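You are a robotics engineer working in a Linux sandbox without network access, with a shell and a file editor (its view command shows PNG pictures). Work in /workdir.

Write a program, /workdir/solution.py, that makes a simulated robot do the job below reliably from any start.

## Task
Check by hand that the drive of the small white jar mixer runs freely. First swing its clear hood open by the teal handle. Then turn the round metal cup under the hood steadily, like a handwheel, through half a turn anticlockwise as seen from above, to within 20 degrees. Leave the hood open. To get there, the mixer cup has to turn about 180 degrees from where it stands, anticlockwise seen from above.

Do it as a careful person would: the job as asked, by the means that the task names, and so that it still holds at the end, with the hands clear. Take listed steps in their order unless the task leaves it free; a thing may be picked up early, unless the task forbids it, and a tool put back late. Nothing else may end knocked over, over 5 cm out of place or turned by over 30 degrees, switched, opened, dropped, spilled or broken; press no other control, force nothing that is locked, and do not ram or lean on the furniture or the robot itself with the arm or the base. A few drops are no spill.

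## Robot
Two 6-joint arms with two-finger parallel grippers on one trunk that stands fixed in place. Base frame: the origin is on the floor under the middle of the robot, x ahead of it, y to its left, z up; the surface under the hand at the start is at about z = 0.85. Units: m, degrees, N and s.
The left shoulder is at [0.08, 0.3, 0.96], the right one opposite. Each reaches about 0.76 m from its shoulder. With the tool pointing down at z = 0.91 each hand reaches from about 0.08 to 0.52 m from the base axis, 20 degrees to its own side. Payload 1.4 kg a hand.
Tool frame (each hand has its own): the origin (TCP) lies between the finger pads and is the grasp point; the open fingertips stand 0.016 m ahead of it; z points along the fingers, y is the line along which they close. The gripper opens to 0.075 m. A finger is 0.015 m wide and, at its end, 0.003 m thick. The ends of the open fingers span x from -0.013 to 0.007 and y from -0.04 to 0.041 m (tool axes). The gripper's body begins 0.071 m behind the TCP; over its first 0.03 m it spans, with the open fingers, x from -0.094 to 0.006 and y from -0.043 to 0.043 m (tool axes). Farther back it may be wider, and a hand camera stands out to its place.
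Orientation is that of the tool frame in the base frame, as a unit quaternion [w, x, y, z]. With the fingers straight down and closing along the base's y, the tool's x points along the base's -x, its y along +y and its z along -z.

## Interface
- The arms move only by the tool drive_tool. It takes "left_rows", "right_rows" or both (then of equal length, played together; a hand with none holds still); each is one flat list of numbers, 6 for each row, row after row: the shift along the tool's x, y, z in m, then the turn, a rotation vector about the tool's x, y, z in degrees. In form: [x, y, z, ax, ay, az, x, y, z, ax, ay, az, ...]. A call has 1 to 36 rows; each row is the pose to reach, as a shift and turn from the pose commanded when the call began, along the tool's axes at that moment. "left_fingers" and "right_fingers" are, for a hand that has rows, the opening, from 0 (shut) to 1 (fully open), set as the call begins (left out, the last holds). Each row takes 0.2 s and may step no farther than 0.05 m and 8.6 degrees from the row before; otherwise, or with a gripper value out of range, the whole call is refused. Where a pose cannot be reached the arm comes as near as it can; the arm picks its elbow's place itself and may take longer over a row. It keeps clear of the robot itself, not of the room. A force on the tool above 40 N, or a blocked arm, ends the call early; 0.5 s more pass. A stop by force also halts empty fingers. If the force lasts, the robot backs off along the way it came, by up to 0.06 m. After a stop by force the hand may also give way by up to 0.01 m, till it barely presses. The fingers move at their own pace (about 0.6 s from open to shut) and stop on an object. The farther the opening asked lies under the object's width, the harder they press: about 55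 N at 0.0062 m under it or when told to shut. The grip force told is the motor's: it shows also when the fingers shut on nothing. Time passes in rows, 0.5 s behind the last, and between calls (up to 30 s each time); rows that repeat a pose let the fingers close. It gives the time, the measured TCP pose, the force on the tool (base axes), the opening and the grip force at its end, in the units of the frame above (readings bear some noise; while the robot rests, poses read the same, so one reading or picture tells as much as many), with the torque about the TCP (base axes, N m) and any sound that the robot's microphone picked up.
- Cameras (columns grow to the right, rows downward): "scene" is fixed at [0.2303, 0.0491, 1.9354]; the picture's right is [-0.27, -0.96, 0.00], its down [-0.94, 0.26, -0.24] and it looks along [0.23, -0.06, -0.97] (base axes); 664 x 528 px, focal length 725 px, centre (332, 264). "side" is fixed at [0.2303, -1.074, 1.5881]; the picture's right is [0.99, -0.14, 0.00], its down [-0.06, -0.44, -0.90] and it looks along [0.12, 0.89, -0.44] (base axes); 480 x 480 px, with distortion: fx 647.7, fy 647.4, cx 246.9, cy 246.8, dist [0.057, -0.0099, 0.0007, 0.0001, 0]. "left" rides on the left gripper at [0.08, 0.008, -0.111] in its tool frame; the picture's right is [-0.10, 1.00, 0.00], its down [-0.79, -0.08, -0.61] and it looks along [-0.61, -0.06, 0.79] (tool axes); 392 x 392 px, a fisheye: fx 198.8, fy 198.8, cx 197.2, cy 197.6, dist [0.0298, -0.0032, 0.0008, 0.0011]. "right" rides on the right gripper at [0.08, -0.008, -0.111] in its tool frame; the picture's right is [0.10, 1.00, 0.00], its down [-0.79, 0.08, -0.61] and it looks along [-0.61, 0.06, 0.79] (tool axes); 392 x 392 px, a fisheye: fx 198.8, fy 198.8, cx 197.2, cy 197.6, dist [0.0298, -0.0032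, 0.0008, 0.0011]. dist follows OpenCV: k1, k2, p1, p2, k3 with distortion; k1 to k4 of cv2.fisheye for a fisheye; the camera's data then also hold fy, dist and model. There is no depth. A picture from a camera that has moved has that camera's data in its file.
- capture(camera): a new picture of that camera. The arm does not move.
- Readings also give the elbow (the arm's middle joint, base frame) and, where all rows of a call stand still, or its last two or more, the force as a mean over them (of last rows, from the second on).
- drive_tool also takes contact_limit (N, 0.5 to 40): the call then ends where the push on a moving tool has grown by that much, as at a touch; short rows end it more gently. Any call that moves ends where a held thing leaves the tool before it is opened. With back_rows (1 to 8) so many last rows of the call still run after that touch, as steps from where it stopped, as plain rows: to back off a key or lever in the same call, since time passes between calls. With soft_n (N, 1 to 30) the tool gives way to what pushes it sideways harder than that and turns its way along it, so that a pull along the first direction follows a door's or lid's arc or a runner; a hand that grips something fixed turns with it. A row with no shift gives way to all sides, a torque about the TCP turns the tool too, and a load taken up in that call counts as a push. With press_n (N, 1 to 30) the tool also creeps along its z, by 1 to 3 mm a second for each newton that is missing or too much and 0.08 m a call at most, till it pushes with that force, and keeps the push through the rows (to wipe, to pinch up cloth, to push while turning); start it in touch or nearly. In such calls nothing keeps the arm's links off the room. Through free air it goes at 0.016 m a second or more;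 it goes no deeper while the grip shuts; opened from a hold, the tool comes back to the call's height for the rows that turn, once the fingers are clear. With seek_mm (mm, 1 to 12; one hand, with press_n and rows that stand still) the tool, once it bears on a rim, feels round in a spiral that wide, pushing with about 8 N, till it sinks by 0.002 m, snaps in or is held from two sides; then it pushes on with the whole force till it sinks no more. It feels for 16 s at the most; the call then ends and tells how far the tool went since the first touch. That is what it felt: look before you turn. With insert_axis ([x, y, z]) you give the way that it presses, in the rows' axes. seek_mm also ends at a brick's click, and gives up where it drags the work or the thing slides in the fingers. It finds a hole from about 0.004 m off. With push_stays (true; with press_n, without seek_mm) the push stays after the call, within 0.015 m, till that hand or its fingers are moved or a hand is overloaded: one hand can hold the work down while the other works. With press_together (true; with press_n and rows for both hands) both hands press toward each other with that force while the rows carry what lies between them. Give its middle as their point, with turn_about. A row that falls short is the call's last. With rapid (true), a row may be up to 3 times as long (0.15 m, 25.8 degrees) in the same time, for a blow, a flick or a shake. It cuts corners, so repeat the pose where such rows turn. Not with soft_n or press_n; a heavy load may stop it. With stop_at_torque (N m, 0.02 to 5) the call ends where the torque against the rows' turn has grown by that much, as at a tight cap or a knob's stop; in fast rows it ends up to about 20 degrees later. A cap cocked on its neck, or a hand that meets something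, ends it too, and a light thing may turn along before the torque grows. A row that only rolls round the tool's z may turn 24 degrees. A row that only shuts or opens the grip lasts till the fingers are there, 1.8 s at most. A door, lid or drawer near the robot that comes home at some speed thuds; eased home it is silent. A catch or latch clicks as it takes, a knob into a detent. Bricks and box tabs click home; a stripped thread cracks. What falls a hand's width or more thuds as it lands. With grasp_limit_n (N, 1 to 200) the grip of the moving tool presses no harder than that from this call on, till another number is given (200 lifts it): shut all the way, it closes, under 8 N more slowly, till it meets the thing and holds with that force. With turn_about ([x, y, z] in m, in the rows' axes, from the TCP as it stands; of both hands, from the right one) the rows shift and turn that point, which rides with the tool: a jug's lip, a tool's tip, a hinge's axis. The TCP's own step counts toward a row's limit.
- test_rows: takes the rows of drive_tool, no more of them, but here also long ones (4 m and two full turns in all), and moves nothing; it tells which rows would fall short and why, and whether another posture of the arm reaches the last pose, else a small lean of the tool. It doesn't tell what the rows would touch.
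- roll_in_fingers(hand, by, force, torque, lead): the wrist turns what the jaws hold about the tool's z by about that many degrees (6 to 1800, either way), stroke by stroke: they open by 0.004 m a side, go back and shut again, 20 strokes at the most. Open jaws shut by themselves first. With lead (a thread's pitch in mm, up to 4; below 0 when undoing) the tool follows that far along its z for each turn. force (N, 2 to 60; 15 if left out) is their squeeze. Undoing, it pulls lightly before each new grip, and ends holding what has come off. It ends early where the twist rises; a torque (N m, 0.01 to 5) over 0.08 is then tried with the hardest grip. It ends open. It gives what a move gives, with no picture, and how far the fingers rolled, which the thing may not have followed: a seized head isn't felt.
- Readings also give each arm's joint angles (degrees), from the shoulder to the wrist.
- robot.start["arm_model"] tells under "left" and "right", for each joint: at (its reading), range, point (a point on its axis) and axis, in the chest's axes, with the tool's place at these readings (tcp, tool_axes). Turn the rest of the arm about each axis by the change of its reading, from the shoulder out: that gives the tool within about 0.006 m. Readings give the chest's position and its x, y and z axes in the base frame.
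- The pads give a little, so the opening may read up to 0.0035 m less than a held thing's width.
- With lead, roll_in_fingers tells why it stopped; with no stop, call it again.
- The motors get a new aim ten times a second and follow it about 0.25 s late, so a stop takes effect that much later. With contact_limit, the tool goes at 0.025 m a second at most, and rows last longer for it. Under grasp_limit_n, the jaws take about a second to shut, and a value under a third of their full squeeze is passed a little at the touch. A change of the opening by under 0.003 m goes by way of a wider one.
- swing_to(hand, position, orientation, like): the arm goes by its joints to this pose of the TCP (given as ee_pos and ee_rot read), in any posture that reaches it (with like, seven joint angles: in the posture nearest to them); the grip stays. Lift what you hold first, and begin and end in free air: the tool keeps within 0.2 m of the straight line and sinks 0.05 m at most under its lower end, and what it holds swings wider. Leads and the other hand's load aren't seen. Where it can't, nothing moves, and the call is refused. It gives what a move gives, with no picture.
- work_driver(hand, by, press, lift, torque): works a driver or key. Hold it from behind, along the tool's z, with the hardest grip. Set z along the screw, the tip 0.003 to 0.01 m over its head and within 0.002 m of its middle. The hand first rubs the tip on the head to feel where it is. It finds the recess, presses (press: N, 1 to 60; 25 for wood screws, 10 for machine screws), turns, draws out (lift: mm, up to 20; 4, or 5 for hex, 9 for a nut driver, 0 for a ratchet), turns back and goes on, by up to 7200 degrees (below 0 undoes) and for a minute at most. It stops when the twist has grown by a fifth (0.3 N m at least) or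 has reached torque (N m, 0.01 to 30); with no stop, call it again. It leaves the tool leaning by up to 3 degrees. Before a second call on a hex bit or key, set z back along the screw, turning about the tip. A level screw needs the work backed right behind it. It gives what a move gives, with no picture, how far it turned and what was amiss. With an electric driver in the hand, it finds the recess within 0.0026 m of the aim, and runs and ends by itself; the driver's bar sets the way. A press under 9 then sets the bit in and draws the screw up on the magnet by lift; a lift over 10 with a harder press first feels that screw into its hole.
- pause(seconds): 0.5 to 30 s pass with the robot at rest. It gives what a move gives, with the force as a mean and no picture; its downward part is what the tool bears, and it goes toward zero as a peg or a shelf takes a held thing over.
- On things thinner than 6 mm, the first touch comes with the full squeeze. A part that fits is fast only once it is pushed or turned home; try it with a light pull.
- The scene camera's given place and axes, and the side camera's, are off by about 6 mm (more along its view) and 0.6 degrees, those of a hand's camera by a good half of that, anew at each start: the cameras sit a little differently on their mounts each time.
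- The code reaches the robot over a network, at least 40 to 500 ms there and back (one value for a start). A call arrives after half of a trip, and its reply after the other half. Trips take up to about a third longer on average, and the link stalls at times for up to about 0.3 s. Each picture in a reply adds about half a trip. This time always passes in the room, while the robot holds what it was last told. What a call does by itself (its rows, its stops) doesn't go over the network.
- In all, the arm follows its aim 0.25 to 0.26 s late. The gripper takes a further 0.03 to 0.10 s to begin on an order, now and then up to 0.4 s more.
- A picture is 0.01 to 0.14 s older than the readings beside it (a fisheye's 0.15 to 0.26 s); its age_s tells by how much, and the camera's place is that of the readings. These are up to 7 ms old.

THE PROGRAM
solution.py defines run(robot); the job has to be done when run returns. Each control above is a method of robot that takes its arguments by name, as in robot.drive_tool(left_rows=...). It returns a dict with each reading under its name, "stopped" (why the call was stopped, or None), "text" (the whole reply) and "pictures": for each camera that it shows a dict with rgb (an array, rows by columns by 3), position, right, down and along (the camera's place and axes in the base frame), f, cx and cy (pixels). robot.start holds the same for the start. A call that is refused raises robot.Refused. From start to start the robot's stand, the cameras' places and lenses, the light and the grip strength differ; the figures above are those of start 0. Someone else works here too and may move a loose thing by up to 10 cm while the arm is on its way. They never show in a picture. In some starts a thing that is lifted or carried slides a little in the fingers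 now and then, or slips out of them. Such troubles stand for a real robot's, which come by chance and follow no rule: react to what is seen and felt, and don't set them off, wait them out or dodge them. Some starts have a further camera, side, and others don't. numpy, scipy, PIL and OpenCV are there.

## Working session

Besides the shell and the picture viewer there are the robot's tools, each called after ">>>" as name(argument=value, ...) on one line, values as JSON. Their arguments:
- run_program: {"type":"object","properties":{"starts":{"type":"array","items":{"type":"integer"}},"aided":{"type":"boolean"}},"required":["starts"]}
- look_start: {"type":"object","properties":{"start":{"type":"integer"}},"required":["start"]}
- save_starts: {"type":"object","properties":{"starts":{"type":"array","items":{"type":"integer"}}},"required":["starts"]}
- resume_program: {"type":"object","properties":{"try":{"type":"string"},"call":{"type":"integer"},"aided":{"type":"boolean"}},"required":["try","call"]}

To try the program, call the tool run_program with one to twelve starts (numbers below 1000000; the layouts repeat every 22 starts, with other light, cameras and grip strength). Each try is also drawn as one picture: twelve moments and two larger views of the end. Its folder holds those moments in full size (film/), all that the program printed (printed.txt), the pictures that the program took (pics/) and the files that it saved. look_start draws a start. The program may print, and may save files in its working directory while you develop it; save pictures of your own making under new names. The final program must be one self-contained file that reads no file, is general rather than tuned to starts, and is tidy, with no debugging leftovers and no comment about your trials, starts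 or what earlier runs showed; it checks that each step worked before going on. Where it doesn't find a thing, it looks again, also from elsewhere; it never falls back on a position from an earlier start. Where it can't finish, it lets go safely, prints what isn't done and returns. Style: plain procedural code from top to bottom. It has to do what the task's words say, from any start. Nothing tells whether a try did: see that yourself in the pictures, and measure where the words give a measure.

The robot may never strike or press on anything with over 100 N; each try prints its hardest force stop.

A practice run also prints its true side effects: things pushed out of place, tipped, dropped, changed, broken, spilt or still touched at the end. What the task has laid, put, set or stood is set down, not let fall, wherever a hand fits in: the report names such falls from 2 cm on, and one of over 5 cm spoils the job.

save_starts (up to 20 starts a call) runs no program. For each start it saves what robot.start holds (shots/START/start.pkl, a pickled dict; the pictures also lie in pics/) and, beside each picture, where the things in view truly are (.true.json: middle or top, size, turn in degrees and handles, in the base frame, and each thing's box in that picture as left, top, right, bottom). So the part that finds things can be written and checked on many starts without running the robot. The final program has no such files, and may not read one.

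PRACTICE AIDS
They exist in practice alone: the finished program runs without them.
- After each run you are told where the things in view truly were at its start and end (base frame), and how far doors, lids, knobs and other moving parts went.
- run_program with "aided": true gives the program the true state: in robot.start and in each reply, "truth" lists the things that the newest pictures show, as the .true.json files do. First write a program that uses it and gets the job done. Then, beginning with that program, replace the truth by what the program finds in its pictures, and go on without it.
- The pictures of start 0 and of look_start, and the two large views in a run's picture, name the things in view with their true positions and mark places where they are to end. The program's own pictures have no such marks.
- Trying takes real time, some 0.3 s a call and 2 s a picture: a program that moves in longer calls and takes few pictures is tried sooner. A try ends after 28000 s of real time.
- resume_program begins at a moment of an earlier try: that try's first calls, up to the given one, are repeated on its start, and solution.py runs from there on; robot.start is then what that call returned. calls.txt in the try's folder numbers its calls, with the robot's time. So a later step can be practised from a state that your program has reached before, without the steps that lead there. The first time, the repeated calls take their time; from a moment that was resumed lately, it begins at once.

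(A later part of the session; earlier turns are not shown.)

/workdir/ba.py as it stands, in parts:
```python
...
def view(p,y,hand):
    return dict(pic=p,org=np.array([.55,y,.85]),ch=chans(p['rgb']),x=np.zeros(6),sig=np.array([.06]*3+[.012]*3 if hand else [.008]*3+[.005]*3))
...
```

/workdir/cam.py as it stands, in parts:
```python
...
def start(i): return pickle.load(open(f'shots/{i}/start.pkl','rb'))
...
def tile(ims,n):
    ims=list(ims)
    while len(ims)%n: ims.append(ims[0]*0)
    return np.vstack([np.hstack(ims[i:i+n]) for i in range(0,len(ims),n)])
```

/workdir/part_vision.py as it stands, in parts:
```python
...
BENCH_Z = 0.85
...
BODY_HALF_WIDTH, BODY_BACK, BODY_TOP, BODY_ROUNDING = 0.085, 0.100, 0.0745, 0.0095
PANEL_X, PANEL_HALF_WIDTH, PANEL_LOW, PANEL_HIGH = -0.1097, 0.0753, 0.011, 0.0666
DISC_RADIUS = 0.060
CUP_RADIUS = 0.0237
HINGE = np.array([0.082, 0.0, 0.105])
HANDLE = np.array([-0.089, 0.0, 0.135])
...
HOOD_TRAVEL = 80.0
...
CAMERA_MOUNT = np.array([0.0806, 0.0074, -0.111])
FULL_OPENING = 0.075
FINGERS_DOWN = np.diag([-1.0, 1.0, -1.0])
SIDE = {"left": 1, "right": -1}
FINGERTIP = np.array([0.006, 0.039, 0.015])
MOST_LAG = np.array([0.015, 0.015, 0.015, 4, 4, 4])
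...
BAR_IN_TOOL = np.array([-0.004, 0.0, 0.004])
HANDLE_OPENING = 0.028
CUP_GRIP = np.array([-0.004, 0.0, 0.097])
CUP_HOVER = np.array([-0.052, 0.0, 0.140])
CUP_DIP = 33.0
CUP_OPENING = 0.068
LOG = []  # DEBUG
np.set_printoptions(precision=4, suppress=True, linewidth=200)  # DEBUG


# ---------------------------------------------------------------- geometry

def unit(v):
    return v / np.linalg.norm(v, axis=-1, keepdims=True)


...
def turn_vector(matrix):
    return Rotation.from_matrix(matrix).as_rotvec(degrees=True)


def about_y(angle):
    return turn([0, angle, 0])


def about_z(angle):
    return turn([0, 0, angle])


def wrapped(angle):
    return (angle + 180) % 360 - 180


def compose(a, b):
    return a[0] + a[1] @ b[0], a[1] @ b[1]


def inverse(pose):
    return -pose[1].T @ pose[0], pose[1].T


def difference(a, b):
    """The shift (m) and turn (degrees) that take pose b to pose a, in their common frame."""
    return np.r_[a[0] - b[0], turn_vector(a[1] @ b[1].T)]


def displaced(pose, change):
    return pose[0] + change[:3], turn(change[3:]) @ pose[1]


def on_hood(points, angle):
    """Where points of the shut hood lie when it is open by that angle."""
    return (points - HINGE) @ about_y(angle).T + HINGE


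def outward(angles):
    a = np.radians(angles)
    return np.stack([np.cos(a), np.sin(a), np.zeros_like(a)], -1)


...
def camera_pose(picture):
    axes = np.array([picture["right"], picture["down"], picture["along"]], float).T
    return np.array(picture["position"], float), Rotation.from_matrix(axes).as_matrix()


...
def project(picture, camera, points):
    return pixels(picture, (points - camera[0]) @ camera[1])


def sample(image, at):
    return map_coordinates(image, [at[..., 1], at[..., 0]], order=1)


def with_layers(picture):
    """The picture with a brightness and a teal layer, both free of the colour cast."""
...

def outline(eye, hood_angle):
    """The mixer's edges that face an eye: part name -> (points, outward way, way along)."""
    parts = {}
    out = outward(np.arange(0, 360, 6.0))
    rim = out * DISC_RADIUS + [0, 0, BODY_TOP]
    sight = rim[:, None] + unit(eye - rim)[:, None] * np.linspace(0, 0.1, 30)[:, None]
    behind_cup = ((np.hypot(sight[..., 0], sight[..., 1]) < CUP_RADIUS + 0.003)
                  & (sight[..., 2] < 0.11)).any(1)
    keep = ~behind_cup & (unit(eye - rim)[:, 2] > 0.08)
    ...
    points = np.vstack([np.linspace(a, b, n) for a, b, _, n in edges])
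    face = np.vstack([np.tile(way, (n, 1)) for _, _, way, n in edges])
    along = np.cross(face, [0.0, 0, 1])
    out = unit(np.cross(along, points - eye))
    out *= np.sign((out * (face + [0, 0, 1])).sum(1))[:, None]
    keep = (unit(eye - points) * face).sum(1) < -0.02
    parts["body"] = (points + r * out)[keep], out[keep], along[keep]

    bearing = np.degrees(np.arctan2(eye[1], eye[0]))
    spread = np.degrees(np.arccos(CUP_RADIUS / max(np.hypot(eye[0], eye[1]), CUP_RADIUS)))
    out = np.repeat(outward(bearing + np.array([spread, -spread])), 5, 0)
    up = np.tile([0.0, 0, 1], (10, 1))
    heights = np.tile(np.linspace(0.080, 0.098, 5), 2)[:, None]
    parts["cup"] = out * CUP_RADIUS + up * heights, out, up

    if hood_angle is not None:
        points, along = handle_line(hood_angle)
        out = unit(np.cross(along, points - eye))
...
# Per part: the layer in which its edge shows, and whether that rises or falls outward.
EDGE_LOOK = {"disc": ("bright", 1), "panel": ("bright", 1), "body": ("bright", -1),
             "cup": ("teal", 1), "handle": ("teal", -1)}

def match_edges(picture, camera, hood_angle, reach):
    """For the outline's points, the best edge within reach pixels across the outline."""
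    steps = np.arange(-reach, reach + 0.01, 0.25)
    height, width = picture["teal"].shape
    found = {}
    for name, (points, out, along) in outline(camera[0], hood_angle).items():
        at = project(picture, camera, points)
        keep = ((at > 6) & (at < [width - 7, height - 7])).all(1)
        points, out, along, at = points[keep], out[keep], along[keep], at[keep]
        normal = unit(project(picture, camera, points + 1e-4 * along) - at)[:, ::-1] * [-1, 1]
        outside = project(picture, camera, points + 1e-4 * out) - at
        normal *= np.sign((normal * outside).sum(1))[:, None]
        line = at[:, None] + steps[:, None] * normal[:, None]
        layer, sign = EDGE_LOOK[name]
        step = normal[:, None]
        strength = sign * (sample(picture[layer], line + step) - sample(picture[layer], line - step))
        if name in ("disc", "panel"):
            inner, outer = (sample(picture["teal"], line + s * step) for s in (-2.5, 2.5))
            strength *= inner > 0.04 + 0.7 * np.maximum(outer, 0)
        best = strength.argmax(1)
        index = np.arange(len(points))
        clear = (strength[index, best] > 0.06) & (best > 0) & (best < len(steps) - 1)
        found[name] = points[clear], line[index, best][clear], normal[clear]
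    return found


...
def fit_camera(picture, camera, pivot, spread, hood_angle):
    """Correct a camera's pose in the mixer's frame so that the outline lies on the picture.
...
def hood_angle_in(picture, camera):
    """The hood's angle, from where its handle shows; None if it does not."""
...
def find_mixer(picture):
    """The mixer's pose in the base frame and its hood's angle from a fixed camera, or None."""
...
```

View /workdir/v/show.png

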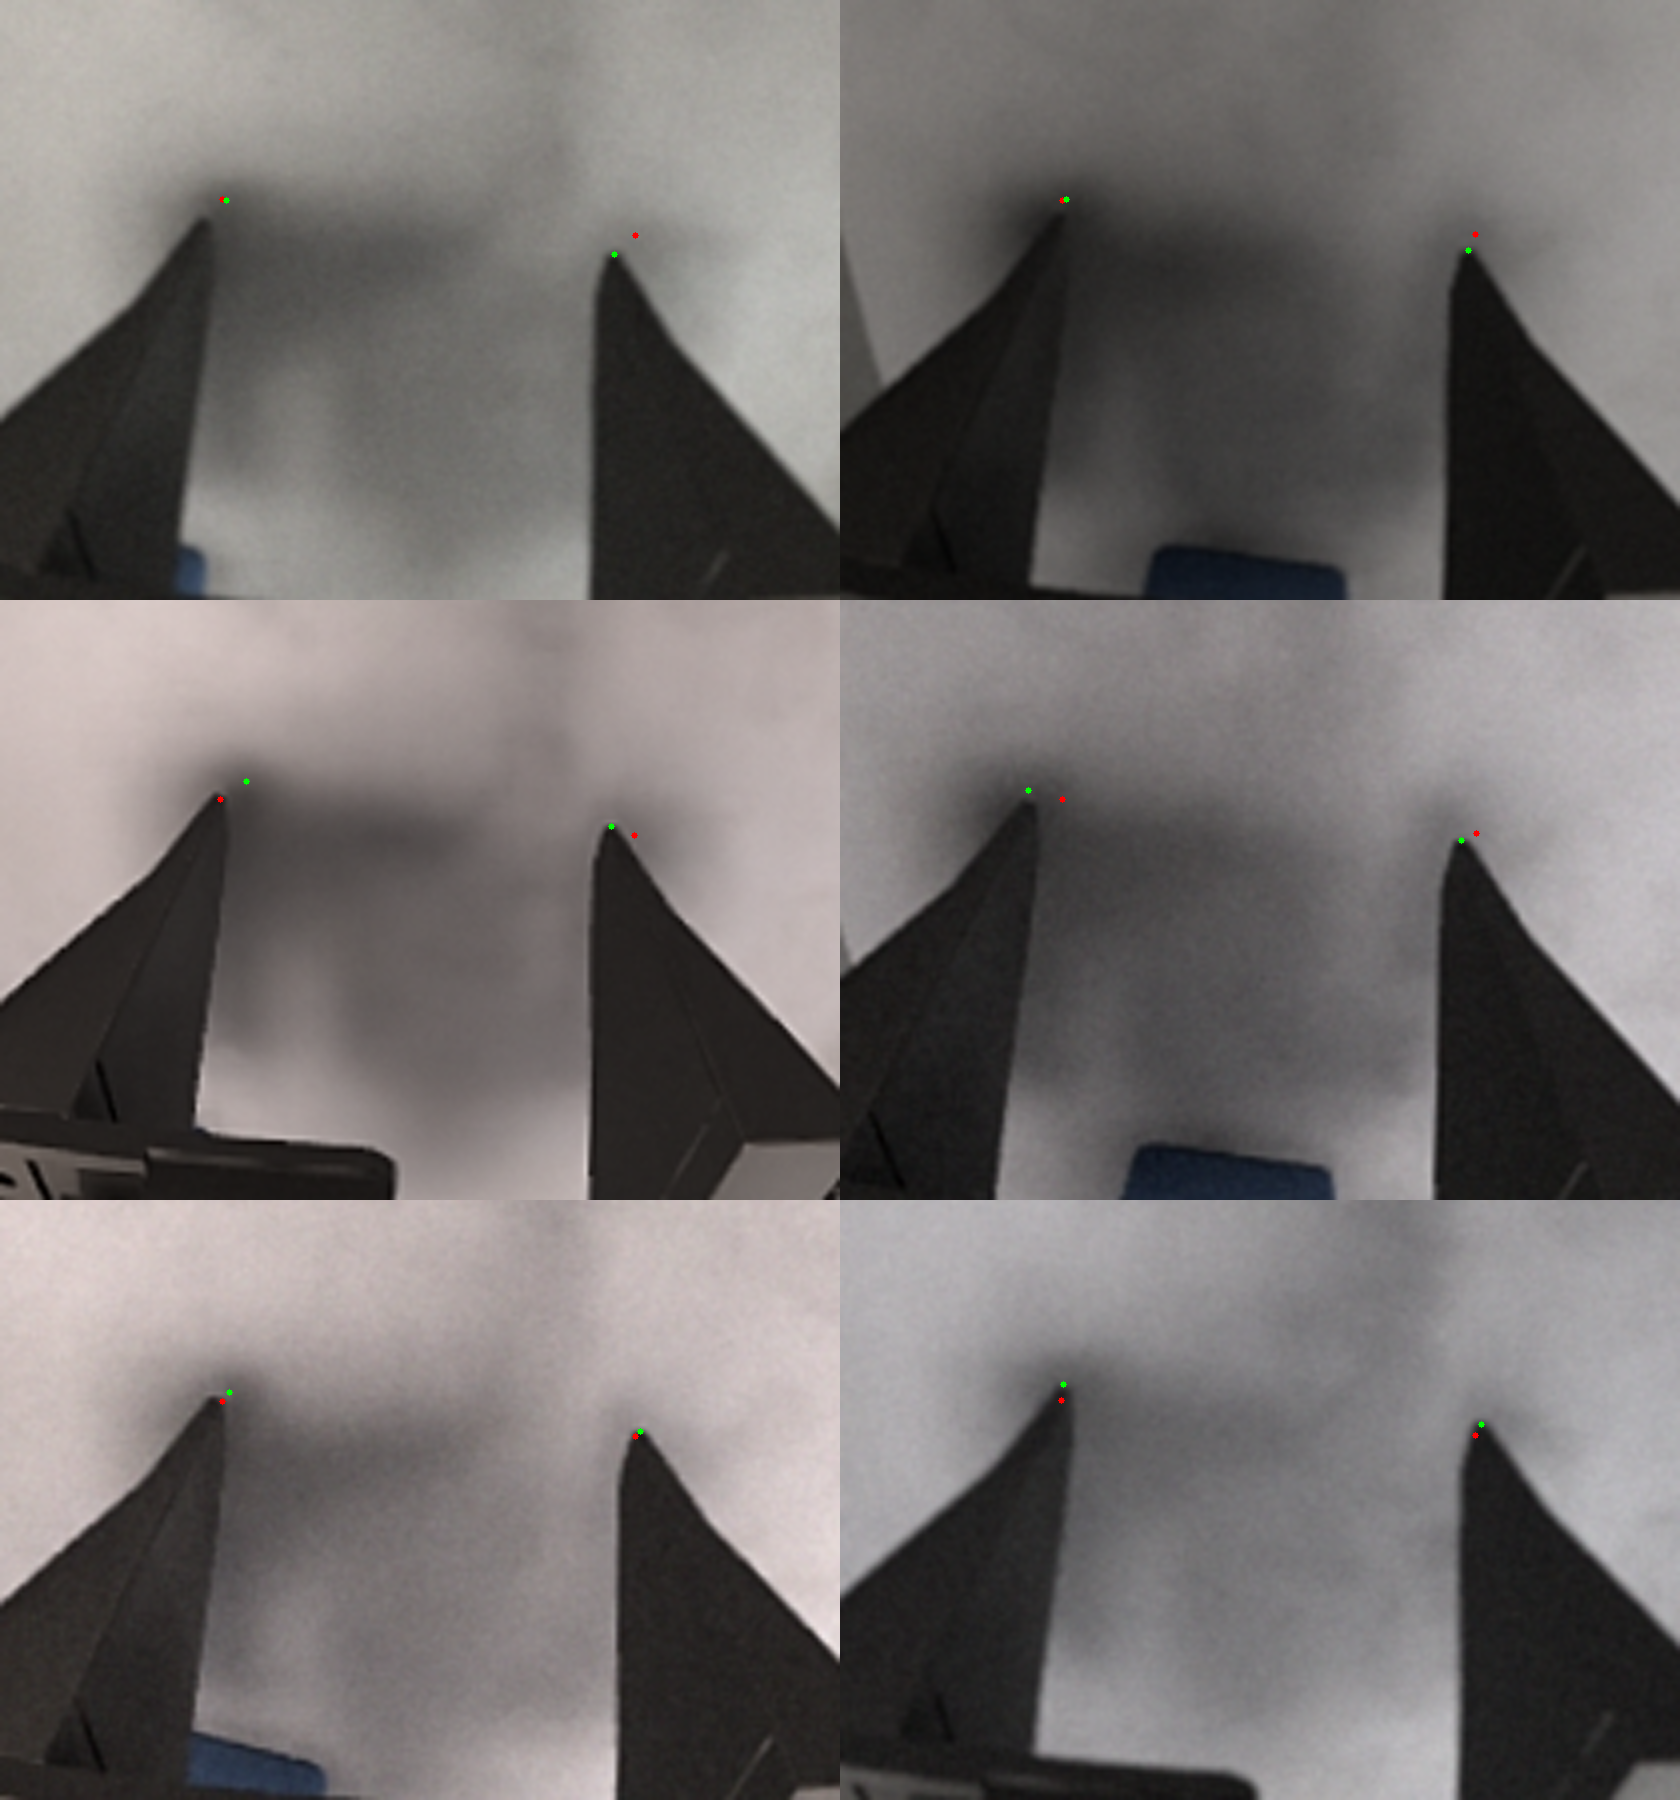

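```bash
cd /workdir; cp part_vision.py part_vision_old.py; cp part_motion.py part_motion_old.py
python - <<'E'
s=open('part_vision.py').read()
s=s.replace('''DISC_RADIUS = 0.060
''','''BLOCK_X, BLOCK_HALF_WIDTH = 0.074, 0.039
DISC_RADIUS = 0.060
''')
a=s.index('def outline(eye, hood_angle):');b=s.index('    bearing = np.degrees(np.arctan2(eye[1], eye[0]))\n    spread')
s=s[:a]+'''def along_lines(*lines):
    """Points on lines given as (one end, other end, a direction, count), and that direction."""
    return (np.vstack([np.linspace(a, b, count) for a, b, _, count in lines]),
            np.vstack([np.tile(way, (count, 1)) for _, _, way, count in lines]).astype(float))


def behind_cup(points, eye):
    sight = points[:, None] + unit(eye - points)[:, None] * np.linspace(0, 0.15, 45)[:, None]
    return ((np.hypot(sight[..., 0], sight[..., 1]) < CUP_RADIUS + 0.003)
            & (sight[..., 2] < 0.11)).any(1)


def outline(eye, hood_angle):
    """The mixer's edges that face an eye: part name -> (points, outward way, way along)."""
    parts = {}
    out = outward(np.arange(0, 360, 6.0))
    points = out * DISC_RADIUS + [0, 0, BODY_TOP]
    keep = ~behind_cup(points, eye) & (unit(eye - points)[:, 2] > 0.08)
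    parts["disc"] = points[keep], out[keep], np.cross(out[keep], [0, 0, 1])

    x, w = PANEL_X, PANEL_HALF_WIDTH
    points, out = along_lines(([x, -0.07, PANEL_HIGH], [x, 0.07, PANEL_HIGH], [0, 0, 1], 24),
                              ([x, w, 0.016], [x, w, 0.060], [0, 1, 0], 10),
                              ([x, -w, 0.016], [x, -w, 0.060], [0, -1, 0], 10))
    keep = unit(eye - points)[:, 0] < -0.35
    parts["panel"] = points[keep], out[keep], np.cross(out[keep], [1, 0, 0])

    x, w = BLOCK_X, BLOCK_HALF_WIDTH - 0.004
    points, out = along_lines(([x, -w, BODY_TOP], [x, w, BODY_TOP], [-1, 0, 0], 12))
    keep = ~behind_cup(points, eye) & (hood_angle is None or hood_angle > 30)
    parts["block"] = points[keep], out[keep], np.cross(out[keep], [0, 0, 1])

    r = BODY_ROUNDING
    x, w, z = BODY_BACK - r, BODY_HALF_WIDTH - r, BODY_TOP - r
    points, face = along_lines(([-0.09, w, z], [0.08, w, z], [0, 1, 0], 16),
                               ([-0.09, -w, z], [0.08, -w, z], [0, -1, 0], 16),
                               ([x, 0.047, z], [x, 0.070, z], [1, 0, 0], 5),
                               ([x, -0.047, z], [x, -0.070, z], [1, 0, 0], 5))
    along = np.cross(face, [0, 0, 1])
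    out = unit(np.cross(along, points - eye))
    out *= np.sign((out * (face + [0, 0, 1])).sum(1))[:, None]
    points = points + r * out
    keep = ~behind_cup(points, eye) & ((unit(eye - points) * face).sum(1) < -0.02)
    parts["body"] = points[keep], out[keep], along[keep]

'''+s[b:]
s=s.replace('''EDGE_LOOK = {"disc": ("bright", 1), "panel": ("bright", 1), "body": ("bright", -1),
             "cup": ("teal", 1), "handle": ("teal", -1)}''','''EDGE_LOOK = {"disc": ("bright", 1), "panel": ("bright", 1), "block": ("bright", 1),
             "body": ("bright", -1), "cup": ("teal", 1), "handle": ("teal", -1)}''')
s=s.replace('if name in ("disc", "panel"):\n            inner','if name in ("disc", "panel", "block"):\n            inner')
open('part_vision.py','w').write(s)
E
cat part_vision.py part_motion.py > solution.py
cat > t18.py <<'E'
import sys,pickle,numpy as np
import solution as S
log=pickle.load(open(sys.argv[1]+'/log.pkl','rb'))
for i,L in enumerate(log):
    p=S.with_layers(L['picture'])
    for hood in {L['hood'],None}:
        cam,sup=S.fit_camera(p,L['guess'],L['pivot'],L['spread'],hood)
        tool=S.compose(cam,S.inverse(L['mount']))
        print(i,hood,sup,(S.difference(L['read'],S.compose(L['mixer'],tool))*[1e3,1e3,1e3,1,1,1]).round(1),S.hood_angle_in(p,cam))
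E
python t18.py runs/004_start2; cat t11.py; python t11.py scene | tail -45
```

```text
0 0 {'disc': 47, 'panel': 31, 'block': 0, 'body': 40, 'cup': 7, 'handle': 22} [ 30.4   9.3 -17.7   4.2   2.7  -0.3] -0.5
0 None {'disc': 47, 'panel': 31, 'block': 2, 'body': 40, 'cup': 7} [ 30.5   9.5 -18.    4.1   2.6  -0.3] -0.5
1 0 {'disc': 49, 'panel': 27, 'block': 0, 'body': 33, 'cup': 7, 'handle': 22} [ 30.2  12.5 -18.3   3.6   3.1  -0.1] -0.5
1 None {'disc': 49, 'panel': 27, 'block': 3, 'body': 33, 'cup': 6} [ 30.2  12.5 -18.4   3.6   3.1  -0.1] -0.5
2 0 {'disc': 38, 'panel': 37, 'block': 0, 'body': 25, 'cup': 7, 'handle': 14} [ 29.5  12.6 -18.6   3.4   3.    0.1] -0.5
2 None {'disc': 38, 'panel': 43, 'block': 3, 'body': 25, 'cup': 6} [ 28.9  13.5 -17.5   3.1   3.3  -0.2] -0.5
3 None {'disc': 47, 'panel': 41, 'block': 1, 'body': 40, 'cup': 6} [ 24.3  18.7 -10.3   3.4   3.8  -0.3] 82.0
4 None {'disc': 47, 'panel': 36, 'block': 4, 'body': 35, 'cup': 5} [23.7 21.4 -6.4  3.1  4.3 -0.4] 80.5
5 None {'disc': 48, 'panel': 0, 'block': 9, 'body': 16, 'cup': 6} [ 23.7  15.9 -12.5   1.9   3.5  -0.3] None
import time,sys
from part_vision import *
from cam import start,truth
import part_vision as pv
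f0=pv.fit_camera
def f1(*a):
    r=f0(*a);print('   ',r[1],end='');return r
pv.fit_camera=f1
for i in range(40):
    t=time.time();r=find_mixer(with_layers(start(i)['pictures'][sys.argv[1]]));c=truth(i)['mixer cup']['centre']
    print(i,None if r is None else (((r[0][0]-[c[0],c[1],.85])*1000).round(1),turn_vector(r[0][1])[2].round(1),r[1]),round(time.time()-t,1))
    {'disc': 40, 'panel': 0, 'block': 0, 'body': 41, 'cup': 5, 'handle': 16}0 (array([9.6, 2.3, 0. ]), np.float64(0.1), -3.5) 0.6
    {'disc': 56, 'panel': 0, 'block': 0, 'body': 14, 'cup': 8, 'handle': 16}1 (array([-0.3, -0.1, -0. ]), np.float64(-1.6), 0.0) 0.5
    {'disc': 35, 'panel': 0, 'block': 0, 'body': 11, 'cup': 5, 'handle': 36}2 (array([-13.7, -11.5,  -0. ]), np.float64(-1.0), 0.0) 0.8
    {'disc': 40, 'panel': 0, 'block': 0, 'body': 14, 'cup': 7, 'handle': 30}3 (array([ 5.5, -2.8, -0. ]), np.float64(-0.2), -1.5) 1.2
    {'disc': 54, 'panel': 0, 'block': 0, 'body': 25, 'cup': 3, 'handle': 7}4 (array([7.9, 0.1, 0. ]), np.float64(0.1), -2.0) 1.2
    {'disc': 53, 'panel': 0, 'block': 0, 'body': 26, 'cup': 5, 'handle': 15}5 (array([-0.7, 17.5, -0. ]), np.float64(-0.2), -1.0) 0.7
    {'disc': 47, 'panel': 0, 'block': 0, 'body': 42, 'cup': 6, 'handle': 36}6 (array([-2.5, -5.2,  0. ]), np.float64(0.1), -2.0) 0.5
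    {'disc': 40, 'panel': 0, 'block': 0, 'body': 26, 'cup': 2, 'handle': 36}7 (array([21.4,  9.4,  0. ]), np.float64(0.8), -4.0) 0.5
    {'disc': 41, 'panel': 0, 'block': 0, 'body': 41, 'cup': 3, 'handle': 31}8 (array([24.9, -5.3, -0. ]), np.float64(0.1), -4.0) 0.5
    {'disc': 46, 'panel': 0, 'block': 0, 'body': 41, 'cup': 2, 'handle': 36}9 (array([-3.1, -5.1, -0. ]), np.float64(0.0), -2.0) 0.5
    {'disc': 57, 'panel': 0, 'block': 0, 'body': 24, 'cup': 7, 'handle': 36}10 (array([ 1.8, -1.1, -0. ]), np.float64(0.2), -2.0) 0.7
    {'disc': 53, 'panel': 0, 'block': 0, 'body': 39, 'cup': 9, 'handle': 36}11 (array([12.3, -1. , -0. ]), np.float64(-0.3), -2.5) 0.6
    {'disc': 52, 'panel': 0, 'block': 0, 'body': 39, 'cup': 2, 'handle': 11}12 (array([ -2.4, -12.3,  -0. ]), np.float64(0.6), -1.0) 0.6
    {'disc': 35, 'panel': 0, 'block': 0, 'body': 26, 'cup': 5, 'handle': 33}13 (array([20.2,  0.9, -0. ]), np.float64(0.5), -4.0) 0.6
    {'disc': 51, 'panel': 0, 'block': 0, 'body': 40, 'cup': 10, 'handle': 22}14 (array([ 5.7, 10.9, -0. ]), np.float64(-0.3), -2.0) 0.5
    {'disc': 51, 'panel': 0, 'block': 0, 'body': 26, 'cup': 5, 'handle': 16}15 (array([ 5.1, -2.8, -0. ]), np.float64(0.1), -2.5) 0.6
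    {'disc': 47, 'panel': 0, 'block': 0, 'body': 17, 'cup': 0, 'handle': 35}16 (array([-12.9,  13.2,  -0. ]), np.float64(1.0), -1.5) 0.5
    {'disc': 52, 'panel': 0, 'block': 0, 'body': 39, 'cup': 10, 'handle': 22}17 (array([ 5.7,  9.5, -0. ]), np.float64(0.2), -2.5) 0.5
    {'disc': 51, 'panel': 0, 'block': 0, 'body': 26, 'cup': 3, 'handle': 34}18 (array([ 1.6, -4.8, -0. ]), np.float64(-0.0), -2.5) 0.5
    {'disc': 48, 'panel': 0, 'block': 0, 'body': 41, 'cup': 9, 'handle': 25}19 (array([ 1. , -5.6, -0. ]), np.float64(-0.1), -2.5) 0.5
    {'disc': 55, 'panel': 0, 'block': 0, 'body': 39, 'cup': 8, 'handle': 10}20 (array([ 2., 14., -0.]), np.float64(0.5), -1.5) 0.5
    {'disc': 55, 'panel': 0, 'block': 0, 'body': 26, 'cup': 10, 'handle': 16}21 (array([3.6, 0.9, 0. ]), np.float64(-0.2), -2.0) 0.5
    {'disc': 53, 'panel': 0, 'block': 0, 'body': 14, 'cup': 2, 'handle': 14}22 (array([-1. , 15.3, -0. ]), np.float64(0.8), -3.5) 0.5
    {'disc': 48, 'panel': 0, 'block': 0, 'body': 14, 'cup': 0, 'handle': 31}23 (array([-6.5,  1.5, -0. ]), np.float64(1.6), -4.0) 0.5
    {'disc': 52, 'panel': 0, 'block': 0, 'body': 26, 'cup': 4, 'handle': 14}24 (array([3.4, 2. , 0. ]), np.float64(0.2), -3.0) 0.7
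    {'disc': 48, 'panel': 0, 'block': 0, 'body': 37, 'cup': 0, 'handle': 12}25 (array([ -2.7, -12.7,  -0. ]), np.float64(-0.2), -1.0) 0.7
    {'disc': 55, 'panel': 0, 'block': 0, 'body': 22, 'cup': 8, 'handle': 13}26 (array([-13.1,  -4.5,  -0. ]), np.float64(-0.5), -1.0) 0.7
    {'disc': 49, 'panel': 0, 'block': 0, 'body': 21, 'cup': 0, 'handle': 21}27 (array([-15.5,  -5.6,  -0. ]), np.float64(1.0), -3.5) 0.7
    {'disc': 45, 'panel': 0, 'block': 0, 'body': 42, 'cup': 0, 'handle': 35}28 (array([17.2, 13.3,  0. ]), np.float64(0.6), -4.0) 0.5
    {'disc': 44, 'panel': 0, 'block': 0, 'body': 41, 'cup': 5, 'handle': 26}29 (array([15.7,  4.3, -0. ]), np.float64(-0.0), -4.0) 0.4
    {'disc': 51, 'panel': 0, 'block': 0, 'body': 26, 'cup': 6, 'handle': 29}30 (array([17.3,  6.3,  0. ]), np.float64(0.7), -2.0) 0.4
    {'disc': 48, 'panel': 0, 'block': 0, 'body': 8, 'cup': 8, 'handle': 33}31 (array([-6.4,  3.1,  0. ]), np.float64(2.9), 1.0) 0.5
    {'disc': 43, 'panel': 0, 'block': 0, 'body': 42, 'cup': 6, 'handle': 28}32 (array([ 0.7, -2.7,  0. ]), np.float64(-0.4), -2.5) 0.5
    {'disc': 51, 'panel': 0, 'block': 0, 'body': 42, 'cup': 6, 'handle': 14}33 (array([4.6, 2.9, 0. ]), np.float64(0.6), -3.0) 0.6
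    {'disc': 51, 'panel': 0, 'block': 0, 'body': 26, 'cup': 0, 'handle': 14}34 (array([14. ,  1.1, -0. ]), np.float64(0.4), -2.5) 0.6
    {'disc': 50, 'panel': 0, 'block': 0, 'body': 32, 'cup': 0, 'handle': 13}35 (array([ 1.1, -2.2,  0. ]), np.float64(0.6), -4.0) 0.5
    {'disc': 56, 'panel': 0, 'block': 0, 'body': 17, 'cup': 0, 'handle': 29}36 (array([ 0.9,  8.2, -0. ]), np.float64(0.6), -2.5) 0.5
    {'disc': 50, 'panel': 0, 'block': 0, 'body': 26, 'cup': 1, 'handle': 13}37 (array([ 3.8,  9.8, -0. ]), np.float64(0.6), -1.5) 0.5
    {'disc': 49, 'panel': 0, 'block': 0, 'body': 25, 'cup': 5, 'handle': 15}38 (array([ 4.5,  4.2, -0. ]), np.float64(0.5), -1.0) 0.5
    {'disc': 46, 'panel': 0, 'block': 0, 'body': 33, 'cup': 5, 'handle': 36}39 (array([-8.9, -9.1, -0. ]), np.float64(-0.6), 0.0) 0.5
```

```bash
cd /workdir; cat > part_motion.py <<'E'


def fingertip_in(picture, near):
    """The pixel of the dark finger's end that lies near that pixel, or None."""
    zoom = 4
    corner = np.round(near).astype(int) - 18
    patch = picture["bright"][corner[1]:corner[1] + 44, corner[0]:corner[0] + 36]
    patch = cv2.resize(patch, None, fx=zoom, fy=zoom)
    finger, ground = np.percentile(patch[-8 * zoom:], 10), np.median(patch[:8 * zoom])
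    _, labels = cv2.connectedComponents((patch < 0.6 * finger + 0.4 * ground).astype(np.uint8))
    rows, columns = np.nonzero(labels == np.bincount(labels[-1], minlength=2)[1:].argmax() + 1)
    if ground < 1.6 * finger or not len(rows) or rows.min() == 0:
        return None
    end = np.array([columns[rows < rows.min() + 2 * zoom].mean(), rows.min()])
    return corner + (end + 0.5) / zoom - 0.5


def mount_by_fingertips(picture, mount):
    """A hand camera's pose in the tool frame, set by where the open fingertips show, or None."""
    tips = np.array([FINGERTIP * [1, -1, 1], FINGERTIP])
    seen = [fingertip_in(picture, near) for near in project(picture, mount, tips)]
    if any(tip is None for tip in seen):
        return None

    def misses(shift):
        miss = project(picture, (mount[0] + shift, mount[1]), tips) - seen
        return np.r_[miss.ravel() / 0.5, shift / 0.005]

    fit = least_squares(misses, np.zeros(3), x_scale=0.005)
    print("mount", (fit.x * 1e3).round(1), round(fit.cost, 1))  # DEBUG
    return (mount[0] + fit.x, mount[1]) if fit.cost < 15 else None


def mark_in(picture, camera):
    """The bearing of the dark mark on the cup's side, or None if it does not show."""
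    angles = np.degrees(np.arctan2(camera[0][1], camera[0][0])) + np.arange(-76, 77)
    points = CUP_RADIUS * outward(angles)[:, None] + np.linspace([0, 0, 0.084], [0, 0, 0.098], 9)
    profile = np.median(sample(picture["bright"], project(picture, camera, points)), 1)
    profile = np.convolve(profile, np.ones(5) / 5, "same")
    darkness = 1 - profile[14:-14] / (np.minimum(profile[2:-26], profile[26:-2]) + 0.01)
    best = darkness.argmax()
    print("mark", angles[14 + best].round(1), darkness[best].round(2), "off", best - 62)  # DEBUG
    return float(angles[14 + best]) if darkness[best] > 0.25 else None


# ---------------------------------------------------------------- moving

class Trouble(Exception):
    """A step that did not work."""


def read_pose(reply, hand):
    w, x, y, z = reply[hand + "_ee_rot"]
    return np.array(reply[hand + "_ee_pos"]), Rotation.from_quat([x, y, z, w]).as_matrix()


def take_picture(robot, camera):
    return with_layers(robot.capture(camera=camera)["pictures"][camera])


def new_arm(robot, hand):
    """What is known of one arm.

    command is the pose last commanded, lag how far that lies beyond the pose read, error how
    far the pose read lies from the true one, and mount the camera's pose in the tool frame.
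    """
    pose = read_pose(robot.start, hand)
    axes = pose[1].T @ camera_pose(robot.start["pictures"][hand])[1]
    return {"hand": hand, "pose": pose, "command": pose, "lag": np.zeros(6), "error": np.zeros(6),
            "mount": (CAMERA_MOUNT * [1, SIDE[hand], 1], axes),
            "opening": robot.start[hand + "_opening"], "at_mixer": False}


def drive(robot, arm, commands, opening=None, **limits):
    """Command these poses (base frame), one each 0.2 s."""
    hand = arm["hand"]
    if opening is not None:
        limits[hand + "_fingers"] = min(opening / FULL_OPENING, 1.0)
    for first in range(0, len(commands), 36):
        part = commands[first:first + 36]
        steps = [compose(inverse(arm["command"]), pose) for pose in part]
        rows = [float(v) for shift, rotation in steps for v in (*shift, *turn_vector(rotation))]
        reply = robot.drive_tool(**{hand + "_rows": rows}, **limits)
        arm["pose"], arm["opening"] = read_pose(reply, hand), reply[hand + "_opening"]
        short = [key for key in reply if key.startswith(hand + " hand out of reach")]
        print("   %s t %.1f n %d lag" % (hand[0], reply["t"], len(part)), (difference(part[-1], arm["pose"]) * [1e3, 1e3, 1e3, 1, 1, 1]).round(1), "F", reply[hand + "_force"], "op", arm["opening"], reply[hand + "_grasp_force"], np.array(reply[hand + "_joint angles"]).round(), {k: v for k, v in reply.items() if "sound" in k} or "")  # DEBUG
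        if reply["stopped"] or short:
            arm["command"] = displaced(arm["pose"], arm["lag"])
            raise Trouble(f"the {hand} arm stopped: {reply['stopped'] or reply[short[0]]}")
        arm["command"] = part[-1]


def glide(robot, arm, command, speed, opening=None):
    """Go straight to a commanded pose at about that speed (m/s)."""
    change = difference(command, arm["command"])
    count = int(max(np.linalg.norm(change[:3]) / (0.2 * speed),
                    np.linalg.norm(change[3:]) / min(8, 60 * speed))) + 1
    poses = [displaced(arm["command"], change * (k + 1) / count) for k in range(count)]
    drive(robot, arm, poses + poses[-1:], opening)


def reading_for(arm, mixer, pose):
    """What the arm reads when the tool is truly at this pose of the mixer's frame."""
    return displaced(compose(mixer, pose), arm["error"])


def command_for(arm, mixer, pose):
    return displaced(reading_for(arm, mixer, pose), arm["lag"])


def true_pose(arm, mixer):
    return compose(inverse(mixer), displaced(arm["pose"], -arm["error"]))


def go_to(robot, arm, mixer, pose, speed=0.1, opening=None, within=None):
    """Go to a pose of the mixer's frame; with within (m), make up for the joints' softness."""
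    arm["at_mixer"] = True
    glide(robot, arm, command_for(arm, mixer, pose), speed, opening)
    for _ in range(6 if within else 0):
        miss = difference(reading_for(arm, mixer, pose), arm["pose"])
        if np.linalg.norm(miss[:3]) < within and np.linalg.norm(miss[3:]) < 1:
            break
        if np.linalg.norm(miss[:3]) > 0.02:
            raise Trouble(f"the {arm['hand']} arm is held up")
        arm["lag"] = np.clip(arm["lag"] + 0.8 * miss, -MOST_LAG, MOST_LAG)
        glide(robot, arm, command_for(arm, mixer, pose), speed)


def set_fingers(robot, arm, opening, **limits):
    drive(robot, arm, [arm["command"]] * 6, opening, **limits)


def look(robot, arm, mixer, hood_angle=None):
    """Find the tool's true pose from its camera, and so the error of the arm's readings.

    Returns the picture and the camera's pose in the mixer's frame.
    """
    tool = true_pose(arm, mixer)
    near, wide = [0.008] * 3 + [2] * 3, [0.016] * 3 + [4] * 3
    for spread in (near if arm["error"].any() else wide, wide):
        picture = take_picture(robot, arm["hand"])
        camera, support = fit_camera(picture, compose(tool, arm["mount"]), tool[0], spread, hood_angle)
        LOG.append(dict(picture={k: v for k, v in picture.items() if k not in ("bright", "teal")}, guess=compose(tool, arm["mount"]), pivot=tool[0], spread=spread, hood=hood_angle, camera=camera, support=support, hand=arm["hand"], mount=arm["mount"], read=arm["pose"], mixer=mixer))  # DEBUG
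        print("look", len(LOG) - 1, support, end=" ")  # DEBUG
        if support["disc"] >= 20 and support["panel"] + support["block"] + support["body"] >= 10:
            arm["error"] = difference(arm["pose"], compose(mixer, compose(camera, inverse(arm["mount"]))))
            print("err", (arm["error"] * [1e3, 1e3, 1e3, 1, 1, 1]).round(1), "tool", (true_pose(arm, mixer)[0] * 1e3).round(1))  # DEBUG
            return picture, camera
    raise Trouble(f"the {arm['hand']} camera does not show the mixer where it was")


# ---------------------------------------------------------------- poses

def pointing(bearing, dip):
    """The tool's axes with the fingers closing level, pointing that way and that far down."""
    return about_z(bearing) @ about_y(dip - 90) @ FINGERS_DOWN


def backed_off(pose, distance):
    return pose[0] - distance * pose[1][:, 2], pose[1]


def handle_pose(hand, angle):
    """The tool pinching the handle's bar from above and below, the hood open by that angle."""
    side = SIDE[hand]
    axes = about_y(22) @ pointing(-15 * side, 0) @ about_z(-90 * side)
    return on_hood(HANDLE, angle) - axes @ BAR_IN_TOOL, axes


def cup_pose(bearing):
    """The tool with its pads on the cup's sides."""
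    return about_z(bearing) @ CUP_GRIP, pointing(bearing, CUP_DIP)


def hover_pose(bearing):
    """The tool before and above the cup, clear of it and of the open hood."""
    return about_z(bearing) @ CUP_HOVER, pointing(bearing, CUP_DIP)


def aside_pose(hand):
    """A pose in the base frame that leaves the mixer in view."""
    return np.array([0.38, 0.27 * SIDE[hand], BENCH_Z + 0.17]), pointing(-15 * SIDE[hand], 55)


# ---------------------------------------------------------------- the job

def get_ready(robot, arm):
    """Lift the hand aside, and find on the way just how its camera sits."""
    mount = None
    for pose in (backed_off(arm["command"], 0.07), aside_pose(arm["hand"])):
        glide(robot, arm, pose, 0.12, FULL_OPENING)
        mount = mount or mount_by_fingertips(take_picture(robot, arm["hand"]), arm["mount"])
    arm["mount"] = mount or arm["mount"]


def withdraw(robot, arm):
    """Let go of whatever is held, draw the fingers back along themselves and go aside."""
    if arm["at_mixer"]:
        if arm["opening"] < CUP_OPENING - 0.003:
            set_fingers(robot, arm, arm["opening"] + 0.018)
        glide(robot, arm, backed_off(arm["command"], 0.04), 0.03)
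        glide(robot, arm, backed_off(arm["command"], 0.06), 0.1)
        glide(robot, arm, aside_pose(arm["hand"]), 0.12, FULL_OPENING)
        arm["at_mixer"] = False


def survey(robot):
    """The mixer's pose and its hood's angle, from the first camera that shows them."""
    for name in ("scene", "side", "scene"):
        found = find_mixer(take_picture(robot, name)) if name in robot.start["pictures"] else None
        print("survey", name, found and (found[0][0], turn_vector(found[0][1])[2], found[1]))  # DEBUG
        if found:
            return found
    raise Trouble("no camera shows the mixer")


def open_hood(robot, arm, mixer):
    hand = arm["hand"]
    go_to(robot, arm, mixer, backed_off(handle_pose(hand, 0), 0.08))
    angle = hood_angle_in(*look(robot, arm, mixer))
    print("hood", angle)  # DEBUG
    if angle is None:
        raise Trouble("the hood's handle does not show")
    angle = 0.0 if angle < 3 else min(angle, HOOD_TRAVEL - 2)
    grip = handle_pose(hand, angle)
    go_to(robot, arm, mixer, backed_off(grip, 0.035), 0.05, within=0.003)
    if angle < 30:
        look(robot, arm, mixer, angle)
    go_to(robot, arm, mixer, backed_off(grip, 0.02), 0.05, HANDLE_OPENING, within=0.002)
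    go_to(robot, arm, mixer, grip, 0.025, within=0.002)
    set_fingers(robot, arm, 0, grasp_limit_n=12)
    robot.capture(camera=hand)  # DEBUG
    swing = np.linspace(angle, HOOD_TRAVEL, int((HOOD_TRAVEL - angle) / 2) + 1)[1:]
    for first in range(0, len(swing), 10):
        if not 0.003 < arm["opening"] < 0.015:
            raise Trouble("the fingers do not hold the handle")
        drive(robot, arm, [command_for(arm, mixer, handle_pose(hand, a)) for a in swing[first:first + 10]])
    robot.capture(camera=hand)  # DEBUG
    withdraw(robot, arm)


def sight_mark(robot, arms, mixer):
    """The bearing of the cup's mark, sought with each of these hands from its own side."""
    for arm in arms:
        for bearing in (-45, -20):
            go_to(robot, arm, mixer, backed_off(hover_pose(bearing * SIDE[arm["hand"]]), 0.04))
            mark = mark_in(*look(robot, arm, mixer))
            if mark is not None:
                break
        withdraw(robot, arm)
        if mark is not None:
            return mark
    return None


def turn_stroke(robot, arm, mixer, cup, angle):
    """Grip the cup, turn it evenly by that angle and let go; count the turn in cup["turned"]."""
    middle = STROKE_MIDDLE * SIDE[arm["hand"]]
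    first, last = middle - angle / 2, middle + angle / 2
    errors = {}
    for bearing in (last, first):
        go_to(robot, arm, mixer, hover_pose(bearing), 0.08, within=0.003)
        look(robot, arm, mixer)
        errors[bearing] = arm["error"]
    go_to(robot, arm, mixer, backed_off(cup_pose(first), 0.02), 0.04, CUP_OPENING, within=0.002)
    go_to(robot, arm, mixer, cup_pose(first), 0.025, within=0.002)
    robot.capture(camera=arm["hand"])  # DEBUG
    set_fingers(robot, arm, 0, grasp_limit_n=30)
    robot.capture(camera=arm["hand"])  # DEBUG
    if abs(arm["opening"] - 2 * CUP_RADIUS) > 0.008:
        raise Trouble("the fingers do not hold the cup")
    before = true_pose(arm, mixer)
    commands = []
    for share in np.linspace(0, 1, int(abs(angle) / 3) + 2)[1:]:
        arm["error"] = errors[first] + share * (errors[last] - errors[first])
        commands.append(command_for(arm, mixer, cup_pose(first + share * angle)))
    try:
        drive(robot, arm, commands + commands[-1:])
    finally:
        cup["turned"] += difference(true_pose(arm, mixer), before)[5]
    print("turned", cup["turned"])  # DEBUG
    robot.capture(camera=arm["hand"])  # DEBUG
    set_fingers(robot, arm, CUP_OPENING)
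    go_to(robot, arm, mixer, backed_off(cup_pose(last), 0.02), 0.04)


def turn_cup(robot, arms, arm, mixer, cup):
    """Turn the cup stroke by stroke, then check the turn by its mark."""
    if cup["turned"] == 0:
        cup["mark"] = sight_mark(robot, [arms["right"], arms["left"]], mixer)
    rest = HALF_TURN - cup["turned"]
    if abs(rest) > TURN_TOLERANCE:
        go_to(robot, arm, mixer, backed_off(hover_pose(0), 0.04))
        look(robot, arm, mixer)
        for strokes in range(int(np.ceil(abs(rest) / LONGEST_STROKE)), 0, -1):
            turn_stroke(robot, arm, mixer, cup, (HALF_TURN - cup["turned"]) / strokes)
        withdraw(robot, arm)
    if cup["mark"] is not None:
        mark = sight_mark(robot, [arms["left"], arms["right"]], mixer)
        if mark is not None:
            cup["turned"] += wrapped(mark - cup["mark"] - cup["turned"])
    print("turned by mark", cup["turned"])  # DEBUG


def run(robot):
    arms = {hand: new_arm(robot, hand) for hand in SIDE}
    cup = {"turned": 0.0, "mark": None}
    for arm in arms.values():
        get_ready(robot, arm)
    for _ in range(6):
        try:
            mixer, hood_angle = survey(robot)
            arm = arms["left" if mixer[0][1] > -0.01 else "right"]
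            if hood_angle is None or hood_angle < HOOD_OPEN:
                open_hood(robot, arm, mixer)
            elif abs(HALF_TURN - cup["turned"]) > TURN_TOLERANCE:
                turn_cup(robot, arms, arm, mixer, cup)
            else:
                print("done")
                break
        except Trouble as trouble:
            print(trouble)
            break  # DEBUG
    pickle.dump(LOG, open("log.pkl", "wb"))  # DEBUG
E
python - <<'E'
s=open('part_vision.py').read()
s=s.replace('''CUP_OPENING = 0.068
''','''CUP_OPENING = 0.068
STROKE_MIDDLE, LONGEST_STROKE = -11.0, 60.0

# The aims (degrees).
HOOD_OPEN = 73.0
HALF_TURN, TURN_TOLERANCE = 180.0, 7.0
''')
open('part_vision.py','w').write(s)
E
cat part_vision.py part_motion.py > solution.py; python -c "import solution"
```

```text
(no output)
```

>>> run_program(starts=[2])

```text
start 2: the program ran to its end; ended at 178 s after 98 calls; force stops 0; side effects: none; picture: runs/005_start2/film.png
truly, at the start (base frame, m): mixer hood middle [0.55, 0.005, 0.977], turned to -0.0 degrees (shut 0.0, open 80.0); mixer cup middle [0.55, 0.005, 0.94], turned to -0.0 degrees (shut 0.0, open 360.0); sponge middle [0.57, -0.35, 0.866]; crucible middle [0.583, 0.255, 0.872], turned -90.0 degrees; firing tray middle [0.585, 0.23, 0.857], turned -92.0 degrees; crucible middle [0.583, 0.21, 0.872], turned -53.0 degrees; jar mixer cord middle [0.606, -0.155, 0.863]; mixer time dial middle [0.429, -0.044, 0.888], turned to 0.0 degrees (shut 0.0, open 90.0); jar mixer plug middle [0.663, -0.21, 0.945], turned -90.0 degrees; cell light switch middle [0.647, 0.265, 1.016], turned to 90.0 degrees (shut 0.0, open 90.0); back button middle [0.652, 0.375, 1.018], slid to -0.0 (shut 0.0, open 0.004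); cell power switch middle [0.648, 0.21, 1.016], turned to 90.0 degrees (shut 0.0, open 90.0); mixer start button middle [0.434, -0.003, 0.89], slid to -0.0 (shut 0.0, open 0.004); emergency stop button middle [0.63, 0.21, 1.093], slid to 0.0 (shut 0.0, open 0.008); cleaner spray bottle middle [0.715, -0.372, 0.985], turned 0.0 degrees; jar mixer middle [0.545, 0.005, 0.9], turned -90.0 degrees
truly, at the end (base frame, m): mixer hood middle [0.639, 0.005, 1.039], turned to 79.6 degrees (shut 0.0, open 80.0); mixer cup middle [0.55, 0.005, 0.94], turned to 182.6 degrees (shut 0.0, open 360.0); sponge middle [0.57, -0.35, 0.866]; crucible middle [0.583, 0.255, 0.872], turned -90.0 degrees; mixer time dial middle [0.429, -0.044, 0.888], turned to 0.0 degrees (shut 0.0, open 90.0); emergency stop button middle [0.63, 0.21, 1.093], slid to 0.0 (shut 0.0, open 0.008); crucible middle [0.583, 0.21, 0.872], turned -53.0 degrees; cell light switch middle [0.647, 0.265, 1.016], turned to 90.0 degrees (shut 0.0, open 90.0); firing tray middle [0.585, 0.23, 0.857], turned -92.0 degrees; cell power switch middle [0.648, 0.21, 1.016], turned to 90.0 degrees (shut 0.0, open 90.0); jar mixer plug middle [0.663, -0.21, 0.945], turned -90.0 degrees; jar mixer cord middle [0.606, -0.155, 0.863]; mixer start button middle [0.434, -0.003, 0.89], slid to -0.0 (shut 0.0, open 0.004); jar mixer middle [0.545, 0.005, 0.9], turned -90.0 degrees; cleaner spray bottle middle [0.715, -0.372, 0.985], turned 0.0 degrees
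truly, parts that move: mixer hood turns from 0 (shut) to 80 (open) degrees: -0 at the start, -0 to 79.6 on the way, 79.6 at the end; mixer cup turns from 0 (shut) to 360 (open) degrees: -0 at the start, -0 to 182.6 on the way, 182.6 at the end; mixer time dial turns from 0 (shut) to 90 (open) degrees: 0 at the start, 0 to 0 on the way, 0 at the end; cell light switch turns from 0 (shut) to 90 (open) degrees: 90 at the start, 90 to 90 on the way, 90 at the end; back button slides from 0 (shut) to 4 (open) mm: -0 at the start, -0 to -0 on the way, -0 at the end; cell power switch turns from 0 (shut) to 90 (open) degrees: 90 at the start, 90 to 90 on the way, 90 at the end; mixer start button slides from 0 (shut) to 4 (open) mm: -0 at the start, -0 to -0 on the way, -0 at the end; emergency stop button slides from 0 (shut) to 8 (open) mm: 0 at the start, 0 to 0 on the way, 0 at the end
0.2] F [-4.4, 1.4, -0.5] op 0.0684 0.2 [ 25.  21.   0.  90.  18.  76. -11.] 
   l t 138.5 n 2 lag [ 2.4  0.2 -5.2  0.1  0.5 -0.1] F [-2.3, 0.3, -0.3] op 0.0684 0.1 [ 25.  21.   0.  90.  18.  76. -11.] 
   l t 139.7 n 2 lag [ 2.1  0.1 -5.6  0.1  0.5 -0.2] F [-1.2, 0.4, 1.0] op 0.0684 0.1 [ 25.  22.   0.  90.  18.  76. -11.] 
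look 9 {'disc': 48, 'panel': 0, 'block': 9, 'body': 14, 'cup': 7} err [ 24.9  16.2 -12.9   1.9   3.7  -2.8] tool [-41.   40.8 148. ]
   l t 142.7 n 8 lag [ 2.5 -5.  -1.4 -0.2 -0.3 -0. ] F [-4.5, 3.0, -1.0] op 0.0684 0.1 [ 26.  31.   0.  87.  11.  76. -10.] 
   l t 143.9 n 2 lag [ 2.9 -3.2 -1.7 -0.1 -0.2  0.2] F [-3.8, 2.7, -1.4] op 0.0684 0.2 [ 26.  30.   0.  87.  11.  76. -10.] 
   l t 145.7 n 5 lag [ 3.6 -3.5 -0.7 -0.1 -0.4  0.2] F [-4.9, 3.0, -0.5] op 0.0684 0.1 [27. 35.  0. 83. 10. 76. -9.] 
   l t 149.3 n 6 lag [ 2.8 -1.1 -2.  -0.1 -0.1  0.6] F [-6.1, 2.7, 0.6] op 0.0454 28.1 [27. 35.  0. 83. 10. 76. -9.] 
   l t 154.9 n 22 lag [ 0.5 -0.6  0.4  0.1 -0.4  1.4] F [-5.1, 7.0, -2.3] op 0.0454 28.1 [ 40.  49.   0.  54.  41. 134.  40.] 
turned 179.1712079955932
   l t 157.6 n 6 lag [ 0.1 -1.6 -2.8  0.3  0.   0.3] F [-4.2, 5.4, -1.7] op 0.0684 0.0 [ 40.  50.   0.  53.  43. 135.  41.] 
   l t 159.2 n 4 lag [-1.7 -1.1 10.2 -0.1 -0.8  0.2] F [2.9, -1.5, -0.5] op 0.0684 0.1 [ 41.  49.   0.  54.  45. 135.  43.] 
   l t 161.7 n 8 lag [-0.1 -2.1 12.1 -0.6 -1.2  0.2] F [0.0, 0.8, -2.7] op 0.0684 0.2 [ 44.  46.   0.  54.  52. 137.  47.] 
   l t 163.5 n 5 lag [-0.5 -1.1  9.8 -0.5 -1.   0.3] F [1.0, 0.4, -1.6] op 0.0684 0.0 [ 50.  44.   0.  49.  64. 140.  54.] 
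   l t 167.1 n 14 lag [-0.9  0.6  1.3 -0.2  0.1 -0.5] F [2.0, -0.9, -0.8] op 0.075 0.1 [  4. -11.   0. 110.  47.  84.  -9.] 
   l t 170.5 n 13 lag [ 3.4 -4.4  0.9 -0.3 -0.5 -0.6] F [-2.8, 1.5, -0.2] op 0.075 0.0 [ 22.  15.   0.  94.  22.  71. -14.] 
look 10 {'disc': 49, 'panel': 0, 'block': 11, 'body': 16, 'cup': 6} err [ 24.2  12.9 -13.    1.6   3.7  -3. ] tool [-63.   70.3 165.9]
mark 92.5 0.63 off -40
   l t 173.7 n 8 lag [-2.5  2.3  1.9 -0.1  0.  -0.1] F [2.9, -1.9, 0.5] op 0.075 0.0 [ 20.  10.   0.  96.  26.  70. -16.] 
   l t 175.3 n 4 lag [-2.6  1.6  2.2 -0.1  0.2 -0.2] F [0.9, -1.3, -0.8] op 0.075 0.1 [ 17.   1.   0.  97.  34.  67. -19.] 
   l t 177.8 n 8 lag [-2.5  1.2 -1.3  0.3  0.6  0.4] F [5.3, -0.3, 2.9] op 0.075 0.1 [  3. -11.   0. 109.  47.  83. -10.] 
turned by mark 183.60256210508666
survey scene (array([ 0.5359, -0.0051,  0.85  ]), np.float64(1.1774725231204202), 79.0)
done
```

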